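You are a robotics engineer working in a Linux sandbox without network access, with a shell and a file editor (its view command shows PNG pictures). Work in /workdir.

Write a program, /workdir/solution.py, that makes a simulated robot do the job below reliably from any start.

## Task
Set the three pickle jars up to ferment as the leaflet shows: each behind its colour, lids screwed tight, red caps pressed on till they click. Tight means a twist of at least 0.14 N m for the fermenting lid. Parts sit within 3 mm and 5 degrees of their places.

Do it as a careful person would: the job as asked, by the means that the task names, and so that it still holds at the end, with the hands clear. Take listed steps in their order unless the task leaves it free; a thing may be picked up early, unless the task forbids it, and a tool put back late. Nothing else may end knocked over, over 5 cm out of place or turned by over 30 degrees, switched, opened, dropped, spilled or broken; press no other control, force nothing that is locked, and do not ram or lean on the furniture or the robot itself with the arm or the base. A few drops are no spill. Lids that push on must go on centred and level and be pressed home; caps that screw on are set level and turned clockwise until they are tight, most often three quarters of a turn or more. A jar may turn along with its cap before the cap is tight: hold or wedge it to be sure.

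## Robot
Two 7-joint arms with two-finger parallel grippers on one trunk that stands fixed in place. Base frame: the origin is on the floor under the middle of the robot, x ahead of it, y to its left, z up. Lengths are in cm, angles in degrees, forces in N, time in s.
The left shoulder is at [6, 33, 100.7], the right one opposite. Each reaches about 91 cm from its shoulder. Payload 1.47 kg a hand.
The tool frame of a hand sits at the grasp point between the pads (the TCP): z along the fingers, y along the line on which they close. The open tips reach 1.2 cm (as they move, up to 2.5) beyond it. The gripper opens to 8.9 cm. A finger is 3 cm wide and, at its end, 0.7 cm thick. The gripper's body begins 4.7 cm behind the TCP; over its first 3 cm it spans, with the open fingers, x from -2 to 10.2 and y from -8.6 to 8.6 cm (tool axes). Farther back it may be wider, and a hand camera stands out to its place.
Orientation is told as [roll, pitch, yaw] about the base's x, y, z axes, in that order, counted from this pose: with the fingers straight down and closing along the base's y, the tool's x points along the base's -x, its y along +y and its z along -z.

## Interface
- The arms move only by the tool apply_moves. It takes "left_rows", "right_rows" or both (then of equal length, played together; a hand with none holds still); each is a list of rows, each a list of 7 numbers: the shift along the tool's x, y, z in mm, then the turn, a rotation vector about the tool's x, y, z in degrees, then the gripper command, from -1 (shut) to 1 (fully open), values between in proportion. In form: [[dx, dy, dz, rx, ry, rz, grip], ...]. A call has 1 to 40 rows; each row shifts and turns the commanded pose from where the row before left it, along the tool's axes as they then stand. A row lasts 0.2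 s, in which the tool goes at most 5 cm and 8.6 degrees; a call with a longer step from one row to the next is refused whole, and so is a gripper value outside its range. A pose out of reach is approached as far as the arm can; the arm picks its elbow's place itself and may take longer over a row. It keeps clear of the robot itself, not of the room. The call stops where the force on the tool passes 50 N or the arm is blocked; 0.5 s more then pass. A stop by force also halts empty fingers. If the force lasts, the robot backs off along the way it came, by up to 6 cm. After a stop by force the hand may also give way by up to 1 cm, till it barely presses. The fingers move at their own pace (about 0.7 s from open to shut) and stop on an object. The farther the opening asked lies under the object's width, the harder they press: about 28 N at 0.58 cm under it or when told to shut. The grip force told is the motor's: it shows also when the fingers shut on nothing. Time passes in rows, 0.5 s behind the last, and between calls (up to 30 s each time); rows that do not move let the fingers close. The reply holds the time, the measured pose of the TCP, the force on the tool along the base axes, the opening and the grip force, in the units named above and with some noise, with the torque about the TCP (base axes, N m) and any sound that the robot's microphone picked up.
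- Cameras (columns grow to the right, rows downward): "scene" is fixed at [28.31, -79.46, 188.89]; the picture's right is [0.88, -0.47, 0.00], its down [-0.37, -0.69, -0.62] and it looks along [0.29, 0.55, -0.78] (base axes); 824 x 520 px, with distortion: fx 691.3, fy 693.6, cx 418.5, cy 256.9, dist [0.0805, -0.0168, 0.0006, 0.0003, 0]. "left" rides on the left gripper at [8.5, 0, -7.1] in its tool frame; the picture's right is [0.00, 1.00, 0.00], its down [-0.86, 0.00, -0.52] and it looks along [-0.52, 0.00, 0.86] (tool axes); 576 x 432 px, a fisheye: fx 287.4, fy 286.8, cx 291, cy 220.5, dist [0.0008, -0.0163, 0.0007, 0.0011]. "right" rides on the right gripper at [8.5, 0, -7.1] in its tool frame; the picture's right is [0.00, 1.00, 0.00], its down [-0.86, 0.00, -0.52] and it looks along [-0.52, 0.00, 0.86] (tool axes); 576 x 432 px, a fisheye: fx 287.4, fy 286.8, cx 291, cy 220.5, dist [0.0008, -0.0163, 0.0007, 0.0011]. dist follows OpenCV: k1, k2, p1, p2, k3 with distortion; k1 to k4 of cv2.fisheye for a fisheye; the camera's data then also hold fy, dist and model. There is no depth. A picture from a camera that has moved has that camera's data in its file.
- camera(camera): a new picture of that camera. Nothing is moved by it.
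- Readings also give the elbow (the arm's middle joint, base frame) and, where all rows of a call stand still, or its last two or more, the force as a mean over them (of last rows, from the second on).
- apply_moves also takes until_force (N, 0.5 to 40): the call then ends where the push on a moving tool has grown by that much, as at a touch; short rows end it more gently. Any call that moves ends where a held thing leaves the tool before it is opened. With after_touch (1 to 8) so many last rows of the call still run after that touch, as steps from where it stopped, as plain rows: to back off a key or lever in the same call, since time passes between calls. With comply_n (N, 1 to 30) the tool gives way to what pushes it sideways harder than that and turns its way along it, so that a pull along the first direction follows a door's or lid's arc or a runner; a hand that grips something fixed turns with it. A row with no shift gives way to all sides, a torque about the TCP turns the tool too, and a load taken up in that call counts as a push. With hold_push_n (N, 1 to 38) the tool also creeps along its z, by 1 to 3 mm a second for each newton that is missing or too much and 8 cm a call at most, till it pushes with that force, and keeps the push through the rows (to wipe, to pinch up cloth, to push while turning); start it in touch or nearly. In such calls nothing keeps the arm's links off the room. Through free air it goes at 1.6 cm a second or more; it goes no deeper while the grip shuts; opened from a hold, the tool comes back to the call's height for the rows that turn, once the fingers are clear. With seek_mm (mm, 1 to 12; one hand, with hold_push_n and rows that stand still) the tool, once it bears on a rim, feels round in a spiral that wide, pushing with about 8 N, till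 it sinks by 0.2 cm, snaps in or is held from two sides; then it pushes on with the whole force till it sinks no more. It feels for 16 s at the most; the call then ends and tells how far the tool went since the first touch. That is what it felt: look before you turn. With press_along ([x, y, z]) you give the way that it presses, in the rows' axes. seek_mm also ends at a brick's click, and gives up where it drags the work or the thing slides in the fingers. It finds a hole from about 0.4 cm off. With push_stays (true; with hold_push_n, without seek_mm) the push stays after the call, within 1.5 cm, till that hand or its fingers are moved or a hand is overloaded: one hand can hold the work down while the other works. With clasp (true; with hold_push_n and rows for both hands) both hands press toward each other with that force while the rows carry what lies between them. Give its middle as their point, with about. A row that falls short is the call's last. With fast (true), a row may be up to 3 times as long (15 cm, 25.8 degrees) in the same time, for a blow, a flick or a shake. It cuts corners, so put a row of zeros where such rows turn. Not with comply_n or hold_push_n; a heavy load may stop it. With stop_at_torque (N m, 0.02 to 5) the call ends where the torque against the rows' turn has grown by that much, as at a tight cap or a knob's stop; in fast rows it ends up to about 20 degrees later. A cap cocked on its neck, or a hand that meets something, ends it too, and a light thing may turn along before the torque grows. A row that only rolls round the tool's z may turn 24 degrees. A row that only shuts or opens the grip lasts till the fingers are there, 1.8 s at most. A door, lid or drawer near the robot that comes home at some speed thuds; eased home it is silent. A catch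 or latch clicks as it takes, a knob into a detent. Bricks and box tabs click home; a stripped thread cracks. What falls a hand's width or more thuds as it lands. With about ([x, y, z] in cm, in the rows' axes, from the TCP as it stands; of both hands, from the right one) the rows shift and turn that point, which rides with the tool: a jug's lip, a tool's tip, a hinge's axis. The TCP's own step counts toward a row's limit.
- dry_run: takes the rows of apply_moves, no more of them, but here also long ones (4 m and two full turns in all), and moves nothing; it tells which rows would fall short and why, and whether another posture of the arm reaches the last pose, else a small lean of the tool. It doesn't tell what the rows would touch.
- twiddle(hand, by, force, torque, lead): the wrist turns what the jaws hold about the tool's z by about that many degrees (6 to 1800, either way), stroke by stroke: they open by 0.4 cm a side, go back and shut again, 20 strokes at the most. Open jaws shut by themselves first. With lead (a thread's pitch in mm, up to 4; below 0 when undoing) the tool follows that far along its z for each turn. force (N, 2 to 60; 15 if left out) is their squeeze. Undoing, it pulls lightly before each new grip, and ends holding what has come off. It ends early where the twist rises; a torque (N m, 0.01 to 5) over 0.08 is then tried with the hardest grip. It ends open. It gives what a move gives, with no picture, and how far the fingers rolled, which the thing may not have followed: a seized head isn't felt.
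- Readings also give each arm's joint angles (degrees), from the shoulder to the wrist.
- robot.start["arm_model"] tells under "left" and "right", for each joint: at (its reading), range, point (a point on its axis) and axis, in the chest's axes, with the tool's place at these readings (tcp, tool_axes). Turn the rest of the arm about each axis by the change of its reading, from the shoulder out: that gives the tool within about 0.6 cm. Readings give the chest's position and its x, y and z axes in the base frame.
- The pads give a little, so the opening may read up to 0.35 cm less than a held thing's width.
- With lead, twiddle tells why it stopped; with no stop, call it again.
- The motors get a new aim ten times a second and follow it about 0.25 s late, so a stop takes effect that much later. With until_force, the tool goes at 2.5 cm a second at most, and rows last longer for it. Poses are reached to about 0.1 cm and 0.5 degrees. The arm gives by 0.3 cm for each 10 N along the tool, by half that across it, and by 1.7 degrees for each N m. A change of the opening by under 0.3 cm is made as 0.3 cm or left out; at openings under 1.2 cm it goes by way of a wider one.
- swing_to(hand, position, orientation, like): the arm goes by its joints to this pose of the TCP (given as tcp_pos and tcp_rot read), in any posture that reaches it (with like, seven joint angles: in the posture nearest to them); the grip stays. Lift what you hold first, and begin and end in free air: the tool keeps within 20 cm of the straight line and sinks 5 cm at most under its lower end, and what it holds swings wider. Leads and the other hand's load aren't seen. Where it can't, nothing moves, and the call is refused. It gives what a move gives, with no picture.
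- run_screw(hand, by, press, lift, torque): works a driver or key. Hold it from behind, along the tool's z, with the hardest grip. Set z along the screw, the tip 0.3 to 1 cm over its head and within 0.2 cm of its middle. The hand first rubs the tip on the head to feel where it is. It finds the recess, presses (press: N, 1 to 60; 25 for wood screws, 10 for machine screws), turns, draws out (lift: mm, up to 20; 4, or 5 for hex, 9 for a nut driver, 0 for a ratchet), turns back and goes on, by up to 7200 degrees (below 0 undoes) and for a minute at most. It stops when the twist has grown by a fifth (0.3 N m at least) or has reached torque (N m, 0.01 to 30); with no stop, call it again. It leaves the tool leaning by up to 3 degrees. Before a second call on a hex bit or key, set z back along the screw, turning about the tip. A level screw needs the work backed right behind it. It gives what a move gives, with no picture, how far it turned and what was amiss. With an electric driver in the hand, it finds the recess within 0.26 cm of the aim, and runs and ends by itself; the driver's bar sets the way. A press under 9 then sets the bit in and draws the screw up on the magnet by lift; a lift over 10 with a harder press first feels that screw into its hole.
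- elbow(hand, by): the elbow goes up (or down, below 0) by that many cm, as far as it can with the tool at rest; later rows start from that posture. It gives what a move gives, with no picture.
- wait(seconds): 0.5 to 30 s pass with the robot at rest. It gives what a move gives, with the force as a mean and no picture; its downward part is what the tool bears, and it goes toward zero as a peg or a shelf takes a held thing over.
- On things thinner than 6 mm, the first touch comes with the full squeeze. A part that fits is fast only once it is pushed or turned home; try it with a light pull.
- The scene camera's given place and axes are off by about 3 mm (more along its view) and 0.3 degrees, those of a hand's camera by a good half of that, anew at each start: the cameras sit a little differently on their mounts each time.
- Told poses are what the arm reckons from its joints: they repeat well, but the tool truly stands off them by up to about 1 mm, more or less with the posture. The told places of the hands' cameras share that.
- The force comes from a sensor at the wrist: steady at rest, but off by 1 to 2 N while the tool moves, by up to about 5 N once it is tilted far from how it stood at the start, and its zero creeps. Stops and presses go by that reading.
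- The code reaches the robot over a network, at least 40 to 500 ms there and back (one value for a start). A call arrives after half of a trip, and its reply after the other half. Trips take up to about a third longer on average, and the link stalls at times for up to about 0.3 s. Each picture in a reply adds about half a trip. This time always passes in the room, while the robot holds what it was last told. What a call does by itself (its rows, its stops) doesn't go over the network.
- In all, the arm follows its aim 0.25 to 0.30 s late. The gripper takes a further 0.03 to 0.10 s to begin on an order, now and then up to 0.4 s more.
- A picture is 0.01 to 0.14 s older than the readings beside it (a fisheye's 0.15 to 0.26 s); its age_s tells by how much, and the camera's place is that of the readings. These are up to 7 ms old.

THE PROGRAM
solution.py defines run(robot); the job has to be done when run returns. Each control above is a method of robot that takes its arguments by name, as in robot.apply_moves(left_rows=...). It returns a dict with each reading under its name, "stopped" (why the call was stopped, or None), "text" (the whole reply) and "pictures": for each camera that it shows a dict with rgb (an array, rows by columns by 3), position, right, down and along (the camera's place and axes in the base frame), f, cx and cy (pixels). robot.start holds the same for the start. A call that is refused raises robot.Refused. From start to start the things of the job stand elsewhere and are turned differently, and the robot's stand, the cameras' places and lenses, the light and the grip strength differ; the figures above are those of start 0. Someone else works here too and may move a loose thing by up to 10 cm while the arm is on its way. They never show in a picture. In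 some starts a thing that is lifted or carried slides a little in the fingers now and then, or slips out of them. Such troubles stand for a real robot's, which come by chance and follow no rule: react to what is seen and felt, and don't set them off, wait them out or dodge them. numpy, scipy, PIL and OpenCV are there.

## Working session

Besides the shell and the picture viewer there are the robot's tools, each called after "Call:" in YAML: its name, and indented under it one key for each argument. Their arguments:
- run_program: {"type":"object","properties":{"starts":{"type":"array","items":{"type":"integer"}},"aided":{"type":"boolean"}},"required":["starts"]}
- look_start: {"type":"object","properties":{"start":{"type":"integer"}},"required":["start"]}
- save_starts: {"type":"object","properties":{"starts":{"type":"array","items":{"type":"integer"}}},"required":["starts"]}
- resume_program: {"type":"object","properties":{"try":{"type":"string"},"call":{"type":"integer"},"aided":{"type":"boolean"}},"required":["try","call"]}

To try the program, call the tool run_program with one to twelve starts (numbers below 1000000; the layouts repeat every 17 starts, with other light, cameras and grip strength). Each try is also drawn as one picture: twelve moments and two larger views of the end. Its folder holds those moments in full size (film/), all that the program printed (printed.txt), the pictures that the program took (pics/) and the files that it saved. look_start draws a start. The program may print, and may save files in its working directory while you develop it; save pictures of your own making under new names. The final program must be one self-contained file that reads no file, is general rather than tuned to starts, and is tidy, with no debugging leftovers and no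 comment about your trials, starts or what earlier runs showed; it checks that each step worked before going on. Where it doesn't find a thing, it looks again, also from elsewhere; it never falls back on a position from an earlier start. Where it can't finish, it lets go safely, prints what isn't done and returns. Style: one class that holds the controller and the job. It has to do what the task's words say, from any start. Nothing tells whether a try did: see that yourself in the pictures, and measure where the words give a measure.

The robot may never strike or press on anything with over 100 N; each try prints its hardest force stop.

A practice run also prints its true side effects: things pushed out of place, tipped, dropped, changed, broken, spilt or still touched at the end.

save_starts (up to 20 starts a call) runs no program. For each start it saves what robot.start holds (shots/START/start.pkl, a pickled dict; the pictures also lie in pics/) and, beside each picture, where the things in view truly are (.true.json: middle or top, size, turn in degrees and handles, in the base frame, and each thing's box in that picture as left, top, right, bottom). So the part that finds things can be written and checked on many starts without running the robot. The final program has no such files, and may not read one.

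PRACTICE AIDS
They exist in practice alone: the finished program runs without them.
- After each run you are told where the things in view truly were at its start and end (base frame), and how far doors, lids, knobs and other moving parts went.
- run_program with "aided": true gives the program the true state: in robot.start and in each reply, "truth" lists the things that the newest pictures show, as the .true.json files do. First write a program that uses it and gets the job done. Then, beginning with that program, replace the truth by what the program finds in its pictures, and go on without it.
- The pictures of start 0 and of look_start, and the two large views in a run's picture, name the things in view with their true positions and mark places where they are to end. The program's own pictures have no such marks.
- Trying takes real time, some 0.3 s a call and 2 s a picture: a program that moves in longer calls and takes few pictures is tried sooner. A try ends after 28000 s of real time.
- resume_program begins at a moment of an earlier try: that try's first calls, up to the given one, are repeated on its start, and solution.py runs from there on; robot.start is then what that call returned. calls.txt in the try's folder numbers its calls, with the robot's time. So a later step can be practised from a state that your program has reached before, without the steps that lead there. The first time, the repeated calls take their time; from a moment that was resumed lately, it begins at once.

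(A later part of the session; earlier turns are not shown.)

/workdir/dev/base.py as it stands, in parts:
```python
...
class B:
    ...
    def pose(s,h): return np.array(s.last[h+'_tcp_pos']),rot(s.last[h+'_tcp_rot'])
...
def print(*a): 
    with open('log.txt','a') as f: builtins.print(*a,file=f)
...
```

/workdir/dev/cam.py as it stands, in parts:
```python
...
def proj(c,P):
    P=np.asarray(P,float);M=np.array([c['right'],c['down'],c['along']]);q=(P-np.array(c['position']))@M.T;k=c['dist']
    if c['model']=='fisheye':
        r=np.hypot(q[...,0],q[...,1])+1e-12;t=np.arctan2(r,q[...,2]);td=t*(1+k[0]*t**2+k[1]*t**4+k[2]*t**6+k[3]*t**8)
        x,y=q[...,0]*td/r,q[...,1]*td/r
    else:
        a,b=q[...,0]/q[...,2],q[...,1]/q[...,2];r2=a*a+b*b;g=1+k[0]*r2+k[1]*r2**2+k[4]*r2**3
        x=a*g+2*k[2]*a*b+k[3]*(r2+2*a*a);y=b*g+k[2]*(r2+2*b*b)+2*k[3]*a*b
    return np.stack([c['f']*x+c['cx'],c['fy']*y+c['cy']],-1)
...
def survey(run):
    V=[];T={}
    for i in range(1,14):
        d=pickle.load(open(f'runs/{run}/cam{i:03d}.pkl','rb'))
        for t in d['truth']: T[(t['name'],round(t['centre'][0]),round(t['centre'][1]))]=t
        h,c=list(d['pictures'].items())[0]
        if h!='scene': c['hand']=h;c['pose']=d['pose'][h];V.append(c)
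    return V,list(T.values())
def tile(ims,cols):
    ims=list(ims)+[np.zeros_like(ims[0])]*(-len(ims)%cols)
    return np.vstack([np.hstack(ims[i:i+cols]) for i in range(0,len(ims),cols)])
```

View /workdir/dev/a.png

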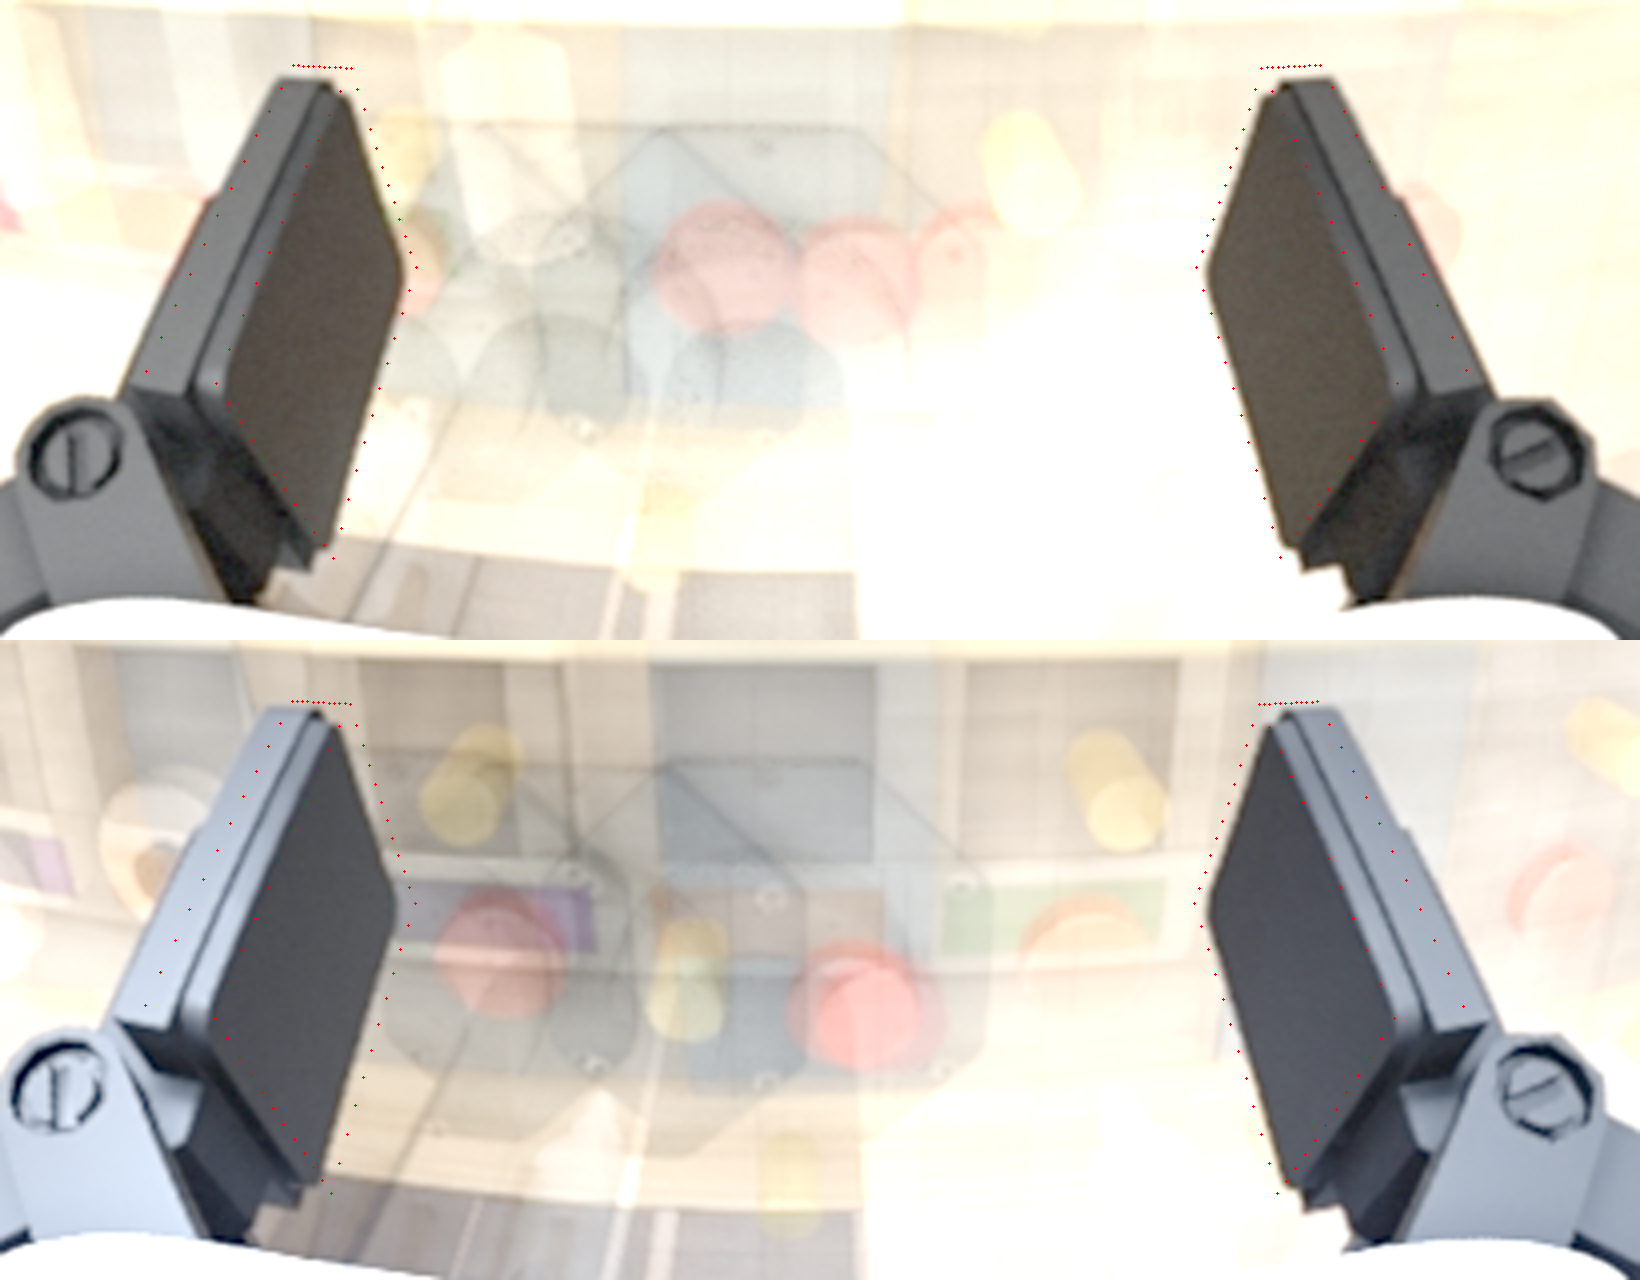

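```bash
mkdir -p /workdir/dev/src && cd /workdir && cat > dev/src/a_geo.py <<'E'
"""Sets three pickle jars up to ferment: jars into the stand, then lids, airlocks, floats and caps.

Lengths are in cm, angles in degrees, forces in N. A pose is a position p with a matrix R whose
columns are the frame's axes. A part's frame sits in the middle of its foot with z along its axis.
"""
from types import SimpleNamespace as Record

import cv2
import numpy as np
from scipy.spatial.transform import Rotation

X, Y, Z = np.eye(3)
TOOL_DOWN = np.diag([-1.0, 1.0, -1.0])
OPEN = 8.89
CAMERA = np.array([8.5, 0.0, -7.1])

# Half width and height of each kind of part.
RADIUS = {"jar": 2.9, "lid": 2.9, "airlock": 1.7, "float": 1.1, "cap": 2.0}
HEIGHT = {"jar": 10.0, "lid": 2.7, "airlock": 9.4, "float": 3.6, "cap": 1.5, "stand": 3.4, "rack": 2.0}
COLOURS = ("purple", "orange", "green")
POCKET_PITCH = 8.2


# ---------------------------------------------------------------- geometry

def unit(v):
    return v / (np.linalg.norm(v, axis=-1, keepdims=True) + 1e-12)


def turn(vector):
    """The matrix of a rotation vector given in degrees."""
    return cv2.Rodrigues(np.radians(np.asarray(vector, float)))[0]


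def turn_vector(R):
    return Rotation.from_matrix(R).as_rotvec(degrees=True)


def heading(v):
    return np.degrees(np.arctan2(v[1], v[0]))


def wrap(angle, period=360.0):
    return (angle + period / 2) % period - period / 2


def angle_between(a, b):
    return np.degrees(np.arccos(np.clip(unit(a) @ unit(b), -1, 1)))


def aim(azimuth, tilt):
    """Tool axes with the fingers tilted from straight down toward an azimuth, the camera on top."""
    return turn(azimuth * Z) @ turn(-tilt * Y) @ np.diag([1.0, -1.0, -1.0])


def middle(part):
    return part.p + part.R[:, 2] * HEIGHT[part.kind] / 2


def moved(part, p, R):
    """A copy of a part at another pose."""
    return Record(**{**vars(part), "p": p, "R": R})


def is_lying(part):
    return abs(part.R[2, 2]) < 0.5


def finger_reach(width):
    """How far the finger tips stand beyond the TCP at an opening."""
    return np.sqrt(5.5 ** 2 - (3.546 - (OPEN - width) / 2) ** 2) - 3.004


def box_points(xs, ys, zs, step=np.inf):
    """Points on the faces of a box, at most one step apart."""
    axes = [np.linspace(a, b, 2 + int(abs(b - a) / step)) for a, b in (xs, ys, zs)]
    grid = np.stack(np.meshgrid(*axes, indexing="ij"), -1)
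    inner = np.zeros(grid.shape[:3], bool)
    inner[1:-1, 1:-1, 1:-1] = True
    return grid[~inner]


def finger_pieces(width, step=np.inf):
    """Convex pieces of both fingers as points in the tool frame."""
    h, t = width / 2, finger_reach(width)
    knuckle = np.array([0, 5.05 + 0.41 * width, -3.55 - 0.25 * width - 0.0115 * width ** 2])
    pivot, bend = np.array([0, h + 1.05, t - 4.5]), np.array([0, h + 2.3, t - 5.9])
    joint = box_points((-1.35, 1.35), (-0.55, 0.55), (-0.55, 0.55), step)
    pieces = [box_points((-1.5, 1.5), (h, h + 0.7), (t - 3.8, t - 0.25), step),
              box_points((-1.25, 1.25), (h, h + 0.7), (t - 0.25, t), step),
              box_points((-0.8, 0.8), (h + 0.2, h + 1.25), (t - 4.5, t - 0.85), step),
              np.vstack([joint + p for p in np.linspace(pivot, bend, 3)]),
              np.vstack([joint * [0.5, 1, 1] + p for p in np.linspace(bend, knuckle - 0.55 * Y, 3)])]
    return pieces + [piece * [1, -1, 1] for piece in pieces]

E
cat > dev/src/b_vis.py <<'E'

# ---------------------------------------------------------------- pictures

# Each filter is a mix of R, G and B that is bright on one kind of surface and dark on the table.
FILTERS = {"green": (-0.5, 1.0, -0.6), "purple": (0.5, -1.0, 0.6), "orange": (0.6, -0.75, -0.1),
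           "red": (0.6, -0.7, -0.3), "light": (0.2, 0.2, 0.0)}
WOOD = np.array([1.25, 1.0, 0.62])


def project(view, points):
    q = (points - view.pos) @ view.axes.T
    r = np.hypot(q[..., 0], q[..., 1]) + 1e-9
    t = np.arctan2(r, q[..., 2])
    scale = t * np.polyval([*view.dist[::-1], 1.0], t * t) / r
    return q[..., :2] * scale[..., None] * view.focal + view.centre


def sample(image, pixels):
    grid = pixels.astype(np.float32)
    if grid.ndim == 2:
        return sample(image, grid[None])[0]
    return cv2.remap(image, grid, None, cv2.INTER_LINEAR, borderMode=cv2.BORDER_CONSTANT)


def make_view(picture, p, R, width, mount, gain):
    """A hand camera's picture with its corrected place and with masks of what the hand hides."""
    axes = np.array([picture[name] for name in ("right", "down", "along")], float)
    view = Record(rgb=picture["rgb"].astype(np.float32) * np.float32(gain), filtered={},
                  pos=picture["position"] + mount[:3] @ axes, axes=turn(mount[3:]).T @ axes,
                  focal=np.array([picture["f"], picture["fy"]]), dist=np.array(picture["dist"]),
                  centre=np.array([picture["cx"], picture["cy"]]), p=p, R=R, width=width)
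    rows, columns = np.indices(view.rgb.shape[:2])
    body = project(view, p + R @ [3.1, 0.0, -4.6])[1] - 12
    view.open = np.float32((np.hypot(columns - view.centre[0], rows - view.centre[1]) < 1.03 * view.focal[0])
                           & (rows > 2) & (rows < body) & (columns > 2) & (columns < columns.max() - 2))
    view.clear = view.open.copy()
    for piece in finger_pieces(width):
        blank(view, p + piece @ R.T)
    return view


def blank(view, points):
    """Marks the hull of some points as hiding what is behind it."""
    hull = cv2.convexHull(np.round(project(view, points)).astype(np.int32))
    cv2.fillConvexPoly(view.clear, hull, 0)
    cv2.polylines(view.clear, [hull], True, 0, 9)


def visible(view, points):
    """Which points are in the picture and not behind a finger or a held part."""
    pixels, local = project(view, points), (points - view.p) @ view.R
    between = (np.abs(local[:, 1]) < view.width / 2 - 0.1) & (not hasattr(view, "load"))
    return np.where(between, sample(view.open, pixels), sample(view.clear, pixels)) > 0.99


def filtered(view, name):
    if name not in view.filtered:
        image = 0.5 * view.rgb.min(2) if name == "pale" else view.rgb @ np.float32(FILTERS[name])
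        view.filtered[name] = np.maximum(cv2.GaussianBlur(image, (0, 0), 0.8), 0)
    return view.filtered[name]


def white_balance(views):
    """Gains that give the table's wood, the commonest warm bright colour, its usual hue."""
    pixels = np.vstack([view.rgb[::4, ::4][view.clear[::4, ::4] > 0] for view in views]) + 1
    warmth = (pixels[:, 0] - pixels[:, 2]) * (pixels.max(1) < 250)
    pixels = pixels[warmth > np.percentile(warmth, 60)]
    return WOOD / np.median(pixels / pixels[:, 1:2], axis=0)


def edge_normals(view, points, along, outward):
    pixels = project(view, points)
    normals = unit((project(view, points + 0.02 * along) - pixels)[:, ::-1] * [1, -1])
    side = np.sum((project(view, points + 0.02 * outward) - pixels) * normals, 1)
    return pixels, normals * np.where(side < 0, -1, 1)[:, None]


def find_edges(image, pixels, normals, reach):
    """Along each normal, the offset at which the image falls off, and how clean that edge is (0 to 1)."""
    offsets = np.arange(-reach - 1.5, reach + 1.6, 0.5)
    line = pixels[:, None] + normals[:, None] * offsets[:, None]
    aside = normals[:, None, ::-1] * [1, -1]
    left, right = sample(image, line - aside), sample(image, line + aside)
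    profile = (left + right + sample(image, line)) / 3
    fall, cross = (profile[:, :-4] - profile[:, 4:]) / 2, (left - right)[:, 2:-2] / 2
    offsets = offsets[2:-2]
    peak = (fall[:, 1:-1] >= fall[:, :-2]) & (fall[:, 1:-1] > fall[:, 2:])
    merit = np.sqrt(np.maximum(fall - np.abs(cross), 0)) * np.exp(-0.5 * (offsets / reach) ** 2)
    rows, best = np.arange(len(pixels)), 1 + np.argmax(merit[:, 1:-1] * peak, 1)
    a, b, c = (fall[rows, best + i] for i in (-1, 0, 1))
    quality = np.clip((b - 0.3) / (np.hypot(b, 2 * cross[rows, best]) + 1.0), 0, 1) * peak[rows, best - 1]
    return offsets[best] + np.clip(0.25 * (c - a) / (2 * b - a - c + 1e-6), -0.5, 0.5), quality


def pixel_gradient(view, points, normals):
    """How many pixels along its normal each point moves for a cm along each base axis."""
    steps = project(view, points[:, None] + 0.01 * np.eye(3)) - project(view, points)[:, None]
    return np.einsum("nij,nj->ni", steps, normals) / 0.01


def line_edge(a, b, outward, count):
    a, b = np.asarray(a, float), np.asarray(b, float)
    share = (np.arange(count)[:, None] + 0.5) / count
    return np.stack(np.broadcast_arrays(a + share * (b - a), unit(b - a), np.asarray(outward, float)), 1)


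PAD = [1.45, 1.15, 0.72, 1.45, 1.10]


def mount_error(views):
    """Shift and turn of a hand camera off its told place, from the outline of the open fingers."""
    view, h = views[0], OPEN / 2
    image = cv2.GaussianBlur(np.mean([v.rgb.mean(2) for v in views], 0), (0, 0), 0.7)
    edges = np.vstack([line_edge((1.0, h, PAD[1]), (-1.0, h, PAD[1]), -Y, 14),
                       line_edge((-PAD[0], h, 0.6), (-PAD[0], h, -2.0), -Y, 18),
                       line_edge((1.5, h + PAD[2], 0.7), (1.5, h + PAD[2], -0.5), Y, 14),
                       line_edge((PAD[3], h + 0.3, PAD[4]), (PAD[3], h + 0.6, PAD[4]), X + Z, 8)])
    edges = np.vstack([edges, edges * [1, -1, 1]]) @ view.R.T
    points, error = view.p + edges[:, 0], np.zeros(7)
    prior = np.diag(np.array([0.2, 0.2, 0.3, 0.1, 0.1, 0.15, 1.0]) ** -2.0)
    for reach in (12, 8, 4, 3, 2, 2):
        trial = Record(**{**vars(view), "pos": view.pos + error[:3] @ view.axes,
                          "axes": turn(error[3:6]).T @ view.axes})
        pixels, normals = edge_normals(trial, points, edges[:, 1], edges[:, 2])
        offset, quality = find_edges(image, pixels, normals, reach)
        slope = -pixel_gradient(trial, points, normals)
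        J = np.c_[slope @ view.axes.T, np.radians(np.cross(points - trial.pos, slope)) @ view.axes.T,
                  np.ones(len(points))]
        offset -= error[6]
        weighted = J.T * quality / (1 + (3 * offset / reach) ** 2)
        error += np.linalg.solve(weighted @ J + prior, weighted @ offset - prior @ error)
    return error, offset

E
cat > dev/lib.py <<'E'
import glob, os, pickle, sys
_d=os.path.dirname(os.path.abspath(__file__))
for _f in sorted(glob.glob(_d+'/src/[a-y]_*.py')): exec(compile(open(_f).read(),_f,'exec'))
from cam import survey, tile
E
cat > dev/t1.py <<'E'
import sys; sys.path.insert(0,'dev')
import lib; from lib import *
np.set_printoptions(precision=2,suppress=True,linewidth=150)
E=[];O=[]
for s in range(12):
    V,T=survey(f'009_start{s}')
    for vs in (V[:6],V[6:]):
        views=[make_view(v,*v['pose'],OPEN,np.zeros(6),1) for v in vs]
        e,o=mount_error(views);E.append(e);O.append(o)
        print(s,e,round(o.std(),2),white_balance(views))
print(np.mean(E,0),np.std(E,0));print(np.mean(O,0))
v=views[1];cv2.imwrite('dev/a.png',(v.rgb*(.5+.5*v.clear[...,None])+60*(1-v.clear[...,None]))[...,::-1])
E
python3 dev/t1.py
```

```text
0 [-0.16  0.08 -0.54 -0.01 -0.01  0.01  0.99] 1.56 [1.01 1.   0.97]
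0 [-0.12 -0.24 -0.82  0.01 -0.    0.01 -0.03] 1.22 [1.03 1.   0.97]
1 [-0.03  0.1  -0.33 -0.01  0.    0.02  0.01] 1.18 [1.06 1.   0.89]
1 [ 0.08  0.1  -0.5  -0.01  0.   -0.03 -1.47] 1.03 [1.04 1.   0.94]
2 [-0.09  0.26 -0.76 -0.02 -0.01 -0.03  1.01] 1.66 [1.15 1.   0.9 ]
2 [ 0.02  0.11 -0.45 -0.01  0.01  0.03  0.13] 1.17 [1.06 1.   0.93]
3 [ 0.   -0.32 -0.53  0.01  0.    0.01 -1.06] 0.69 [0.98 1.   0.98]
3 [ 0.02 -0.36 -0.47  0.01  0.    0.03  1.02] 1.61 [0.99 1.   0.98]
4 [ 0.03 -0.26 -0.67  0.01  0.   -0.02 -1.28] 0.89 [1.04 1.   0.86]
4 [-0.1  -0.42 -0.54  0.02 -0.01 -0.    0.3 ] 1.33 [1.02 1.   0.92]
5 [ 0.05  0.05 -0.06 -0.    0.    0.   -0.54] 0.99 [1.01 1.   0.95]
5 [ 0.14 -0.12 -0.72  0.    0.01 -0.02 -0.28] 1.12 [1.05 1.   0.88]
6 [ 0.09  0.16 -0.35 -0.01  0.01  0.01  0.51] 1.36 [1.08 1.   0.92]
6 [ 0.01  0.12 -0.85 -0.01  0.01  0.03 -0.18] 1.02 [1.01 1.   0.99]
7 [ 0.1  -0.09 -0.97 -0.    0.   -0.02  0.41] 1.41 [1.05 1.   0.84]
7 [ 0.05  0.15 -1.25 -0.02  0.    0.01 -0.44] 1.25 [1.06 1.   0.84]
8 [-0.01  0.18 -0.33 -0.01  0.    0.03  0.22] 1.36 [0.99 1.   0.95]
8 [ 0.05 -0.17 -1.07  0.   -0.   -0.01  0.06] 1.36 [1.08 1.   0.91]
9 [ 0.4  -0.15 -0.12  0.01  0.02 -0.02 -0.08] 1.1 [1.05 1.   0.89]
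9 [-0.18  0.18 -1.13 -0.02 -0.    0.03 -0.22] 1.11 [1.07 1.   0.86]
10 [-0.14  0.06 -1.05 -0.01 -0.01  0.   -1.23] 1.1 [1.03 1.   0.91]
10 [-0.07 -0.08 -0.92 -0.   -0.    0.   -0.59] 1.03 [1.08 1.   0.86]
11 [-0.09 -0.   -0.53 -0.   -0.    0.03 -1.49] 0.44 [1.05 1.   0.88]
11 [-0.06 -0.14 -0.82  0.   -0.    0.02  0.14] 1.42 [1.04 1.   0.86]
[ 0.   -0.03 -0.66 -0.    0.    0.   -0.17] [0.12 0.19 0.31 0.01 0.01 0.02 0.72]
[-1.07 -1.05 -0.89 -0.73 -0.88 -0.96 -1.26 -1.14 -0.78 -1.02 -1.17 -0.99 -0.95 -1.21 -1.35 -1.1  -0.98 -1.03 -0.99 -1.27 -0.86 -1.13 -1.33 -1.23
 -1.04 -1.62 -1.59 -1.38 -1.46 -1.33 -1.25 -1.39 -1.05 -0.53 -0.59 -0.62 -0.68 -0.73 -0.69 -0.78 -0.79 -0.48 -0.6  -0.52 -0.5  -0.45 -0.63 -0.59
 -0.44 -0.37 -0.36 -0.52 -0.3  -0.91 -0.83 -0.59 -0.47 -0.52 -0.65 -0.3  -0.34 -0.58 -0.91 -0.92 -1.08 -0.94 -1.34 -1.4  -1.08 -0.9  -1.05 -1.41
 -1.45 -1.12 -1.57 -1.33 -1.81 -1.49 -1.23 -1.5  -1.6  -1.57 -1.59 -0.92 -1.44 -1.12 -1.04 -0.84 -0.6  -0.79 -0.59 -0.35 -0.45 -0.38 -0.5  -0.57
 -0.56 -0.54 -0.57 -0.33 -0.77 -0.88 -0.89 -0.84 -0.95 -0.99 -1.08 -0.96][ WARN:0@2.022] global loadsave.cpp:1063 imwrite_ Unsupported depth image for selected encoder is fallbacked to CV_8U.
```

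View /workdir/dev/a.png

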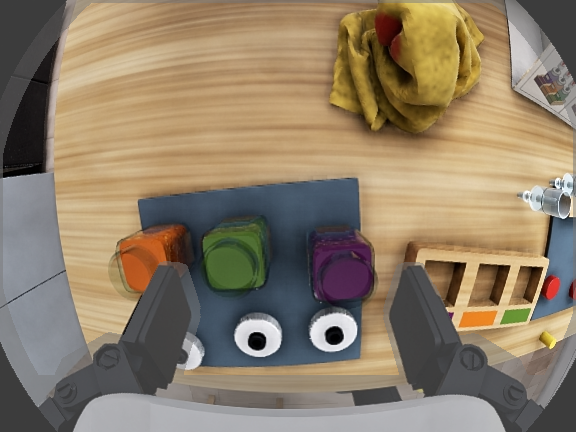

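```bash
cd /workdir && sed -i 's/image = cv2.GaussianBlur(np.mean(\[v.rgb.mean(2) for v in views\], 0), (0, 0), 0.7)/image = -cv2.GaussianBlur(np.mean([v.rgb.mean(2) for v in views], 0), (0, 0), 0.7)/' dev/src/b_vis.py && python3 dev/t1.py 2>/dev/null
```

```text
0 [ 0.11  0.01 -0.21 -0.01  0.01  0.01  0.33] 0.28 [1.01 1.   0.97]
0 [ 0.1  -0.16  0.13  0.    0.02  0.05  0.12] 0.27 [1.03 1.   0.97]
1 [ 0.01 -0.01  0.1  -0.    0.    0.    0.09] 0.28 [1.06 1.   0.89]
1 [-0.15  0.02  0.42 -0.    0.01  0.02  0.38] 0.24 [1.04 1.   0.94]
2 [ 0.    0.18 -0.29 -0.02 -0.01 -0.1   0.13] 0.3 [1.15 1.   0.9 ]
2 [-0.09  0.14  0.38 -0.01 -0.    0.01 -0.01] 0.25 [1.06 1.   0.93]
3 [ 0.01  0.12  0.31 -0.01  0.   -0.01  0.11] 0.42 [0.98 1.   0.98]
3 [-0.05 -0.15  0.03  0.    0.   -0.04  0.16] 0.29 [0.99 1.   0.98]
4 [ 0.03  0.07  0.29 -0.01 -0.   -0.02  0.25] 0.35 [1.04 1.   0.86]
4 [ 0.05 -0.12  0.31  0.    0.02  0.09  0.13] 0.29 [1.02 1.   0.92]
5 [ 0.04 -0.07 -0.43 -0.   -0.   -0.05  0.24] 0.26 [1.01 1.   0.95]
5 [-0.1  -0.12  0.28  0.   -0.01 -0.04  0.24] 0.26 [1.05 1.   0.88]
6 [ 0.03 -0.19 -0.38  0.    0.02  0.11  0.15] 0.3 [1.08 1.   0.92]
6 [-0.2   0.18  0.15 -0.01  0.    0.07  0.11] 0.29 [1.01 1.   0.99]
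7 [-0.05  0.2  -0.12 -0.02 -0.02 -0.08  0.2 ] 0.31 [1.05 1.   0.84]
7 [ 0.04  0.05  0.53 -0.    0.01  0.02  0.19] 0.29 [1.06 1.   0.84]
8 [-0.11 -0.01 -0.3  -0.01 -0.01 -0.02  0.25] 0.28 [0.99 1.   0.95]
8 [ 0.04  0.07  0.26 -0.01 -0.   -0.05  0.19] 0.27 [1.08 1.   0.91]
9 [-0.07  0.23 -0.43 -0.02  0.    0.04  0.15] 0.27 [1.05 1.   0.89]
9 [ 0.1   0.   -0.01 -0.01  0.02  0.09  0.17] 0.27 [1.07 1.   0.86]
10 [-0.12  0.23  0.15 -0.01 -0.01 -0.02  0.29] 0.31 [1.03 1.   0.91]
10 [-0.27 -0.17  0.28  0.01  0.    0.1   0.09] 0.31 [1.08 1.   0.86]
11 [ 0.14  0.2  -0.06 -0.01  0.01 -0.05  0.38] 0.27 [1.05 1.   0.88]
11 [ 0.04  0.02  0.3  -0.    0.01  0.05  0.33] 0.28 [1.04 1.   0.86]
[-0.02  0.03  0.07 -0.01  0.    0.01  0.2 ] [0.1  0.13 0.28 0.01 0.01 0.06 0.1 ]
[-0.3  -0.33 -0.3  -0.31 -0.32 -0.31 -0.33 -0.29 -0.29 -0.28 -0.29 -0.29 -0.31 -0.3   0.16  0.15  0.15  0.16  0.18  0.14  0.16  0.18  0.18  0.18
  0.18  0.19  0.16  0.17  0.17  0.17  0.18  0.16 -0.08 -0.08 -0.08 -0.07 -0.08 -0.09 -0.07 -0.07 -0.06 -0.05 -0.04 -0.03 -0.06 -0.05  0.35  0.4
  0.44  0.45  0.46  0.46  0.46  0.46 -0.31 -0.34 -0.34 -0.34 -0.36 -0.37 -0.37 -0.37 -0.39 -0.38 -0.41 -0.42 -0.4  -0.4   0.06  0.04  0.04  0.09
  0.12  0.11  0.1   0.1   0.15  0.17  0.18  0.17  0.17  0.19  0.23  0.23  0.24  0.25 -0.12 -0.12 -0.11 -0.11 -0.12 -0.13 -0.14 -0.15 -0.14 -0.06
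 -0.1  -0.13 -0.16 -0.17  0.44  0.49  0.51  0.52  0.51  0.51  0.5   0.49]
```

```bash
cd /workdir && cat > dev/src/c_fit.py <<'E'

# ---------------------------------------------------------------- outlines and pose fitting

def circle(radius, z, count=40):
    """Edge samples, each a point, a direction along the edge and a direction out of the shape."""
    a = np.linspace(0, 2 * np.pi, count, endpoint=False)
    outward = np.stack([np.cos(a), np.sin(a), 0 * a], 1)
    return np.stack([radius * outward + z * Z, np.cross(Z, outward), outward], 1)


def rectangle(centre, half_x, half_y, corner=0.2, step=0.5):
    sides = []
    for out, along, depth, half in ((X, Y, half_x, half_y - corner), (Y, X, half_y, half_x - corner)):
        for sign in (1, -1):
            mid = np.array(centre) + sign * depth * out
            sides.append(line_edge(mid - half * along, mid + half * along, sign * out, int(2 * half / step) + 1))
    return np.vstack(sides)


def inverted(edges):
    return edges * [[1], [1], [-1]]


def facing(edges, eye):
    return np.sum((eye - edges[:, 0]) * edges[:, 2], 1) > 0


def cylinder_sides(eye, r0, z0, r1, z1, count):
    distance = np.hypot(*eye[:2])
    radius = r0 + (r1 - r0) * (eye[2] - z0) / (z1 - z0)
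    if distance < 1.05 * abs(radius) + 0.12 * abs(eye[2] - z0):
        return np.zeros((0, 3, 3))
    outs = [turn((heading(eye) + s * np.degrees(np.arccos(radius / distance))) * Z)[:, 0] for s in (1, -1)]
    return np.vstack([line_edge(r0 * out + z0 * Z, r1 * out + z1 * Z, out, count) for out in outs])


def cylinder(eye, radius, z0, z1, count=40):
    """The silhouette of a solid cylinder."""
    edges = [cylinder_sides(eye, radius, z0, radius, z1, int(count * (z1 - z0) / (8 * radius)) + 1)]
    for z, seen in ((z0, eye[2] < z0), (z1, eye[2] > z1)):
        rim = circle(radius, z, count)
        rim = rim[facing(rim, eye) != seen]
        rim[:, 2, 2] = 1 if z == z1 else -1
        edges.append(rim)
    return np.vstack(edges)


def outline(part, eye):
    """The edges of a part that show from an eye point in its frame, by the filter that finds them."""
    if part.kind == "cap":
        return {"red": cylinder(eye, 2.0, 0.0, 1.5, 56)}
    if part.kind == "float":
        return {"green": cylinder(eye, 1.1, 0.0, 3.6)}
    if part.kind == "lid":
        return {"pale": np.vstack([circle(2.85, 1.7, 56), inverted(cylinder(eye, 1.0, 1.7, 2.7, 28))])}
    if part.kind == "airlock":
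        rim = circle(1.7, 9.4, 48)
        if eye[2] - 9.4 > 0.6 * np.hypot(*eye[:2]):
            edges = [rim, inverted(circle(1.55, 9.4, 32))]
        else:
            edges = [rim[facing(rim, eye) != (eye[2] > 9.4)] + [0 * Z, 0 * Z, Z],
                     cylinder_sides(eye, 0.6, 3.15, 1.6, 3.75, 4)]
        edges.append(cylinder_sides(eye, 1.63, 3.9, 1.7, 9.3, 20))
        if eye[2] < 1.6 * np.hypot(*eye[:2]):
            edges.append(cylinder_sides(eye, 0.45, 0.1, 0.45, 1.6, 8))
        return {"pale": np.vstack(edges)}
    if part.kind == "jar":
        top, foot = rectangle(7.4 * Z, 2.7, 2.7, 1.0, 0.3), rectangle(0.3 * Z, 2.7, 2.7, 1.0, 0.3)
        edges = [top[~facing(top, eye)], foot[facing(foot, eye)]]
        for corner in box_points((-1.7, 1.7), (-1.7, 1.7), (0, 0))[::2]:
            rounded = cylinder(eye - corner, 1.0, 0.3, 7.4, 16)
            edges.append(rounded[np.all(rounded[:, 0, :2] * corner[:2] >= 0, 1)] + [corner, 0 * Z, 0 * Z])
        return {part.colour: np.vstack(edges)}
    if part.kind == "stand":
        places = POCKET_PITCH * np.arange(-1, 2)
        edges = {colour: rectangle((x, -3.6, 3.4), 3.3, 1.2) for colour, x in zip(COLOURS, places)}
        return {**edges, "light": np.vstack([inverted(rectangle((x, 1.4, 3.4), 3.0, 3.0)) for x in places])}
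    holes = [inverted(circle(0.5, 2.0, 10)) + [x * X, 0 * Z, 0 * Z] for x in (-7.5, 0, 7.5)]
    return {"light": np.vstack([rectangle(2 * Z, 11.0, 1.85, step=0.8), *holes])}


def match_edges(part, view, reach):
    """For each visible outline point: where it is, its normal, the edge's offset and its quality."""
    found = []
    for name, edges in outline(part, (view.pos - part.p) @ part.R).items():
        edges = edges @ part.R.T
        edges = edges[visible(view, part.p + edges[:, 0])]
        if len(edges):
            points = part.p + edges[:, 0]
            pixels, normals = edge_normals(view, points, edges[:, 1], edges[:, 2])
            found.append((points, normals, *find_edges(filtered(view, name), pixels, normals, reach)))
    return [np.concatenate(column) for column in zip(*found)]


def near_views(part, views, most=4):
    """The nearest views that show the part."""
    near = [view for view in views if visible(view, part.p + HEIGHT[part.kind] * part.R[:, 2:].T)[0]]
    return sorted(near, key=lambda view: np.linalg.norm(view.pos - part.p))[:most]


def fit_pose(part, views, shift, twist, axes=np.eye(3), reaches=(6, 4, 3, 2, 2)):
    """Moves a part's outline onto the edges; shift and twist tell its doubt along the given axes."""
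    doubt = np.r_[shift, twist, 0.7] + 1e-4
    prior, change, start = np.diag(doubt ** -2.0), np.zeros(7), part
    for reach in reaches:
        A, b = prior.copy(), -prior @ change
        for view in views:
            found = match_edges(part, view, reach)
            if found:
                points, normals, offset, quality = found
                slope = pixel_gradient(view, points, normals)
                J = np.c_[slope @ axes, np.radians(np.cross(points - middle(part), slope)) @ axes,
                          np.ones(len(points))]
                offset = offset - change[6]
                weighted = J.T * quality ** 2 / (1 + (2.5 * offset / reach) ** 2)
                A, b = A + weighted @ J, b + weighted @ offset
        change += np.linalg.solve(A, b)
        R = turn(axes @ change[3:6]) @ start.R
        part = moved(start, middle(start) + axes @ change[:3] - R[:, 2] * HEIGHT[part.kind] / 2, R)
    part.score = agreement(part, views)
    return part


def agreement(part, views):
    """The share of a part's visible outline that lies on clean edges."""
    found = [match_edges(part, view, 2) for view in views]
    marks = [quality * np.exp(-(offset / 2) ** 2) for _, _, offset, quality in filter(None, found)]
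    return sum(m.sum() for m in marks) / (sum(map(len, marks)) + 4)


# ---------------------------------------------------------------- searching the table

CELL = 0.2
CORNER = np.array([40.0, -64.0])
GRID = (360, 680)


def plane_points(z, window=np.s_[:, :]):
    cells = np.moveaxis(np.indices(GRID, np.float32), 0, -1)[window]
    return np.dstack([CORNER + CELL * cells, np.full(cells.shape[:2], z)])


def plane_average(views, z, measure):
    """The mean over the views of something measured on their pictures laid onto a level plane."""
    total, weights = 0.0, np.full((*GRID, 1), 0.02, np.float32)
    for view in views:
        i, j = ((view.pos[:2] - CORNER) / CELL).astype(int)
        window = np.s_[max(i - 130, 0):i + 130, max(j - 130, 0):j + 130]
        points = plane_points(z, window)
        pixels = project(view, points)
        weight = ((sample(view.clear, pixels) > 0.99) * unit(view.pos - points)[..., 2] ** 4)[..., None]
        value = measure(view, pixels)
        total = total + np.zeros((*GRID, value.shape[2]), np.float32)
        total[window] += weight * value
        weights[window] += weight
    return total / weights


def plane_edges(views, z, name):
    """The direction in which a filter falls off, long where the views agree on an edge in the plane."""
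    def falls(view, pixels):
        image = cv2.GaussianBlur(sample(filtered(view, name), pixels), (0, 0), 0.7)
        slope = np.dstack(np.gradient(image))
        return -slope / (np.linalg.norm(slope, axis=2, keepdims=True) + 1.5)
    return plane_average(views, z, falls)


# For each way that a kind can rest: the height of its telling edges, and the turns to try.
STANDING = {"cap": (1.2, [0]), "float": (3.4, [0]), "lid": (1.7, [0]), "airlock": (9.4, [0]),
            "jar": (7.2, range(0, 90, 10)), "stand": (3.4, range(-140, -39, 2)), "rack": (2.0, range(50, 131, 2))}
LYING = {"float": (1.1, range(0, 180, 15)), "airlock": (1.7, range(0, 360, 8))}


def candidates(blank_part, views, ground, lying, count):
    """The poses on a level ground at which a part's outline from above best meets the edges."""
    height, yaws = (LYING if lying else STANDING)[blank_part.kind]
    tipped = turn(90 * Y) if lying else np.eye(3)
    centre = HEIGHT[blank_part.kind] / 2 * Z
    shape = outline(blank_part, centre + 300 * tipped[2])
    fields = {name: plane_edges(views, ground + height, name) for name in shape}
    size = int(max(np.linalg.norm(((edges[:, 0] - centre) @ tipped.T)[:, :2], axis=1).max()
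                   for edges in shape.values()) / CELL) + 2
    best, best_yaw = np.zeros(GRID, np.float32), np.zeros(GRID)
    for yaw in yaws:
        R, score = turn(yaw * Z) @ tipped, 0
        for name, edges in shape.items():
            outward = unit((edges[:, 2] @ R.T)[:, :2])
            cells = np.round((((edges[:, 0] - centre) @ R.T)[:, :2] + 0.08 * outward) / CELL).astype(int) + size
            kernel = np.zeros((2 * size + 1, 2 * size + 1, 2), np.float32)
            np.add.at(kernel, tuple(cells.T), outward / sum(map(len, shape.values())))
            score = score + sum(cv2.filter2D(fields[name][..., k], -1, kernel[..., k]) for k in (0, 1))
        best_yaw[score > best] = yaw
        best = np.maximum(best, score)
    poses = []
    while len(poses) < count and best.max() > 0.1:
        i, j = np.unravel_index(best.argmax(), GRID)
        R = turn(best_yaw[i, j] * Z) @ tipped
        mid = np.r_[CORNER + CELL * np.array([i, j]), ground + (height if lying else centre[2])]
        poses.append(moved(blank_part, mid - R @ centre, R))
        poses[-1].first = best[i, j]
        cv2.circle(best, (int(j), int(i)), 12, 0, -1)
    return poses


def fit_resting(part, views, rise=0.5):
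    """Refines the pose of a part that rests on something."""
    if is_lying(part):
        axes = turn(heading(part.R[:, 2]) * Z)
        return fit_pose(part, views, (3, 3, rise), (0, 1, 20), axes)
    tip = 10 if part.kind == "cap" and len(views) > 1 else 0
    return fit_pose(part, views, (3, 3, rise), (tip, tip, 20 if part.kind in ("jar", "stand", "rack") else 0))

E
sed -i 's/    return error, offset/    return error[:6]/' dev/src/b_vis.py
cat >> dev/lib.py <<'E'
def load(run):
    V,T=survey(run);out=[]
    for vs in (V[:6],V[6:]):
        views=[make_view(v,*v['pose'],OPEN,np.zeros(6),1) for v in vs]
        e,g=mount_error(views),white_balance(views)
        out+=[make_view(v,*v['pose'],OPEN,e,g) for v in vs]
    return out,T
NAME={'cap':'dust cap','float':'airlock float','lid':'fermenting lid','airlock':'airlock','stand':'jar stand','purple':'red cabbage jar','orange':'carrot jar','green':'gherkin jar'}
def vs_truth(part,T):
    n=NAME.get(part.colour if part.kind=='jar' else part.kind);C=[t for t in T if t['name']==n]
    if not C: return None,np.zeros(3)
    t=min(C,key=lambda t:np.linalg.norm(t['centre']-middle(part)));return t,middle(part)-t['centre']
def draw(view,parts,at=None,size=50,zoom=4,name=None):
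    im=np.clip(view.rgb[...,::-1],0,255).astype(np.uint8) if name is None else np.clip(filtered(view,name)*2.5,0,255).astype(np.uint8)[...,None].repeat(3,2)
    c=project(view,middle(parts[0]) if at is None else at)
    M=np.array([[zoom,0,(size-c[0])*zoom],[0,zoom,(size-c[1])*zoom]]);im=cv2.warpAffine(im,M,(int(2*size*zoom),)*2,flags=cv2.INTER_CUBIC)
    for part in parts:
        f=match_edges(part,view,2)
        if f:
            for q,o,w in zip(project(view,f[0]),f[2],f[3]):
                w=w*np.exp(-(o/2)**2);cv2.circle(im,tuple(int(round(x)) for x in M@[*q,1]),1,(255*(1-w),255*w,255*(1-w)),-1)
    return im
np.set_printoptions(precision=2,suppress=True,linewidth=170)
E
cat > dev/t1.py <<'E'
import sys,time; sys.path.insert(0,'dev')
import lib; from lib import *
views,T=load('009_start'+sys.argv[1]);ims=[]
for kind,col,n in [('stand',None,1),('rack',None,1),('jar','purple',1),('jar','orange',1),('jar','green',1),('lid',None,3),('cap',None,3),('float',None,3),('airlock',None,3)]:
    t0=time.time();L=[]
    for lying in ([0,1] if kind in LYING else [0]):
        for g in (74,75):
            for c in candidates(Record(kind=kind,colour=col),views,g,lying,n+1):
                L.append(fit_resting(c,near_views(c,views)))
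    L.sort(key=lambda c:-c.score);K=[]
    print(kind,col,round(time.time()-t0,1))
    for c in L:
        if all(np.linalg.norm(middle(c)-middle(k))>2 or is_lying(c)!=is_lying(k) for k in K):
            K.append(c);t,d=vs_truth(c,T)
            if len(K)<=n+3: print('  ',middle(c),'L' if is_lying(c) else 'S','%.2f %.2f'%(c.first,c.score),d,round(heading(c.R[:,2 if is_lying(c) else 0]),1),round(angle_between(c.R[:,2],Z),1),t and (t['yaw'],t['tilt']))
            if len(K)<=n: ims+=[draw(v,[c],size=50,zoom=2.8) for v in near_views(c,views)[:2]]
cv2.imwrite('dev/a.png',tile(ims,6))
E
python3 dev/t1.py 1
```

```text
stand None 14.3
   [69.2  17.8  75.66] S 0.88 0.86 [-0.1   0.1  -0.04] -88.8 0.0 (-89.0, 0)
   [69.03 26.   75.61] S 0.46 0.48 [-0.27  8.3  -0.09] -89.0 0.0 (-89.0, 0)
   [66.08 17.72 75.71] S 0.22 0.34 [-3.22  0.02  0.01] -88.7 0.0 (-89.0, 0)
rack None 4.6
   [ 78.55 -12.1   76.16] S 0.60 0.86 [0. 0. 0.] 86.5 0.0 None
   [78.99 -4.6  76.14] S 0.55 0.54 [0. 0. 0.] 86.5 0.0 None
   [52.24 42.66 75.44] S 0.51 0.41 [0. 0. 0.] 89.5 0.0 None
jar purple 1.7
   [72.53 36.37 79.75] S 0.61 0.42 [ 0.03  0.07 -0.25] -1.2 0.0 (-91.0, 0)
   [72.77 54.8  79.72] S 0.58 0.41 [ 0.27 18.5  -0.28] -1.0 0.0 (-91.0, 0)
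jar orange 1.7
   [72.76 54.81 79.81] S 0.63 0.27 [ 0.06  0.11 -0.19] -1.3 0.0 (-91.0, 0)
   [72.55 36.37 79.72] S 0.45 0.11 [ -0.15 -18.33  -0.28] -1.6 0.0 (-91.0, 0)
jar green 1.3
   [72.63 45.55 79.73] S 0.65 0.32 [ 0.03  0.05 -0.27] -0.9 0.0 (-91.0, 0)
   [93.14 29.04 80.11] S 0.37 0.12 [ 20.54 -16.46   0.11] 11.6 0.0 (-91.0, 0)
   [91.55 28.28 79.07] S 0.36 0.07 [ 18.95 -17.22  -0.93] 12.7 0.0 (-91.0, 0)
lid None 0.5
   [60.68 45.72 76.17] S 0.80 0.87 [ 0.08  0.12 -0.13] -0.0 0.0 (-91.0, 0)
   [60.57 36.51 76.18] S 0.89 0.87 [ 0.07  0.11 -0.12] -0.0 0.0 (-91.0, 0)
   [60.8  54.92 76.16] S 0.88 0.86 [ 0.1   0.12 -0.14] -0.0 0.0 (-91.0, 0)
   [ 89.42 -21.21  76.07] S 0.33 0.16 [ 28.92 -57.61  -0.23] -0.0 0.0 (-91.0, 0)
   [95.51 40.53 75.47] S 0.30 0.15 [35.01  4.13 -0.83] 0.0 0.0 (-91.0, 0)
cap None 0.4
   [ 64.01 -23.68  75.68] S 0.85 0.77 [ 0.11  0.02 -0.02] -0.0 1.4 (106.0, 0)
   [64.45 -1.39 75.72] S 0.90 0.74 [0.15 0.11 0.02] -0.0 2.1 (-96.0, 0)
   [64.42 -9.05 75.71] S 0.82 0.71 [0.12 0.05 0.01] -0.0 2.8 (-40.0, 0)
   [65.51 16.45 75.26] S 0.32 0.28 [ 1.21 17.95 -0.44] -0.1 12.1 (-96.0, 0)
float None 1.0
   [ 53.23 -17.21  75.76] S 0.67 0.75 [ 0.13  0.09 -0.04] 0.0 0.0 (-91.0, 0)
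   [ 72.96 -27.18  75.12] L 0.77 0.61 [0.16 0.02 0.02] 80.1 89.5 (170.0, 90)
   [ 68.1  -10.13  76.71] S 0.72 0.58 [ 0.1   0.07 -0.09] 0.0 0.0 (-100.0, 0)
   [65.86  8.31 77.28] L 0.45 0.57 [-2.14 18.51  0.48] 91.5 89.8 (-100.0, 0)
   [65.81 10.96 77.26] L 0.46 0.53 [-2.19 21.16  0.46] 90.8 89.9 (-100.0, 0)
   [ 53.15 -16.79  75.7 ] L 0.50 0.23 [ 0.05  0.51 -0.1 ] 98.2 90.0 (-91.0, 0)
airlock None 2.5
   [57.24 -8.7  78.66] S 0.60 0.58 [ 0.04  0.1  -0.04] 0.0 0.0 (79.0, 0)
   [ 70.59 -13.8   76.66] L 0.70 0.47 [-0.01  0.1  -0.04] -175.7 90.3 (95.0, 90)
   [ 94.21 -18.84  76.81] L 0.61 0.45 [7.71 2.36 1.11] -84.8 90.2 (55.0, 91)
   [ 78.2  -18.28  77.55] L 0.64 0.36 [ 7.6  -4.38  0.85] -92.9 89.6 (95.0, 90)
   [ 86.68 -21.3   75.59] L 0.66 0.35 [ 0.18 -0.1  -0.11] -35.9 91.1 (55.0, 91)
   [ 94.21 -11.52  75.93] L 0.58 0.34 [7.71 9.68 0.23] 88.5 89.3 (55.0, 91)
```

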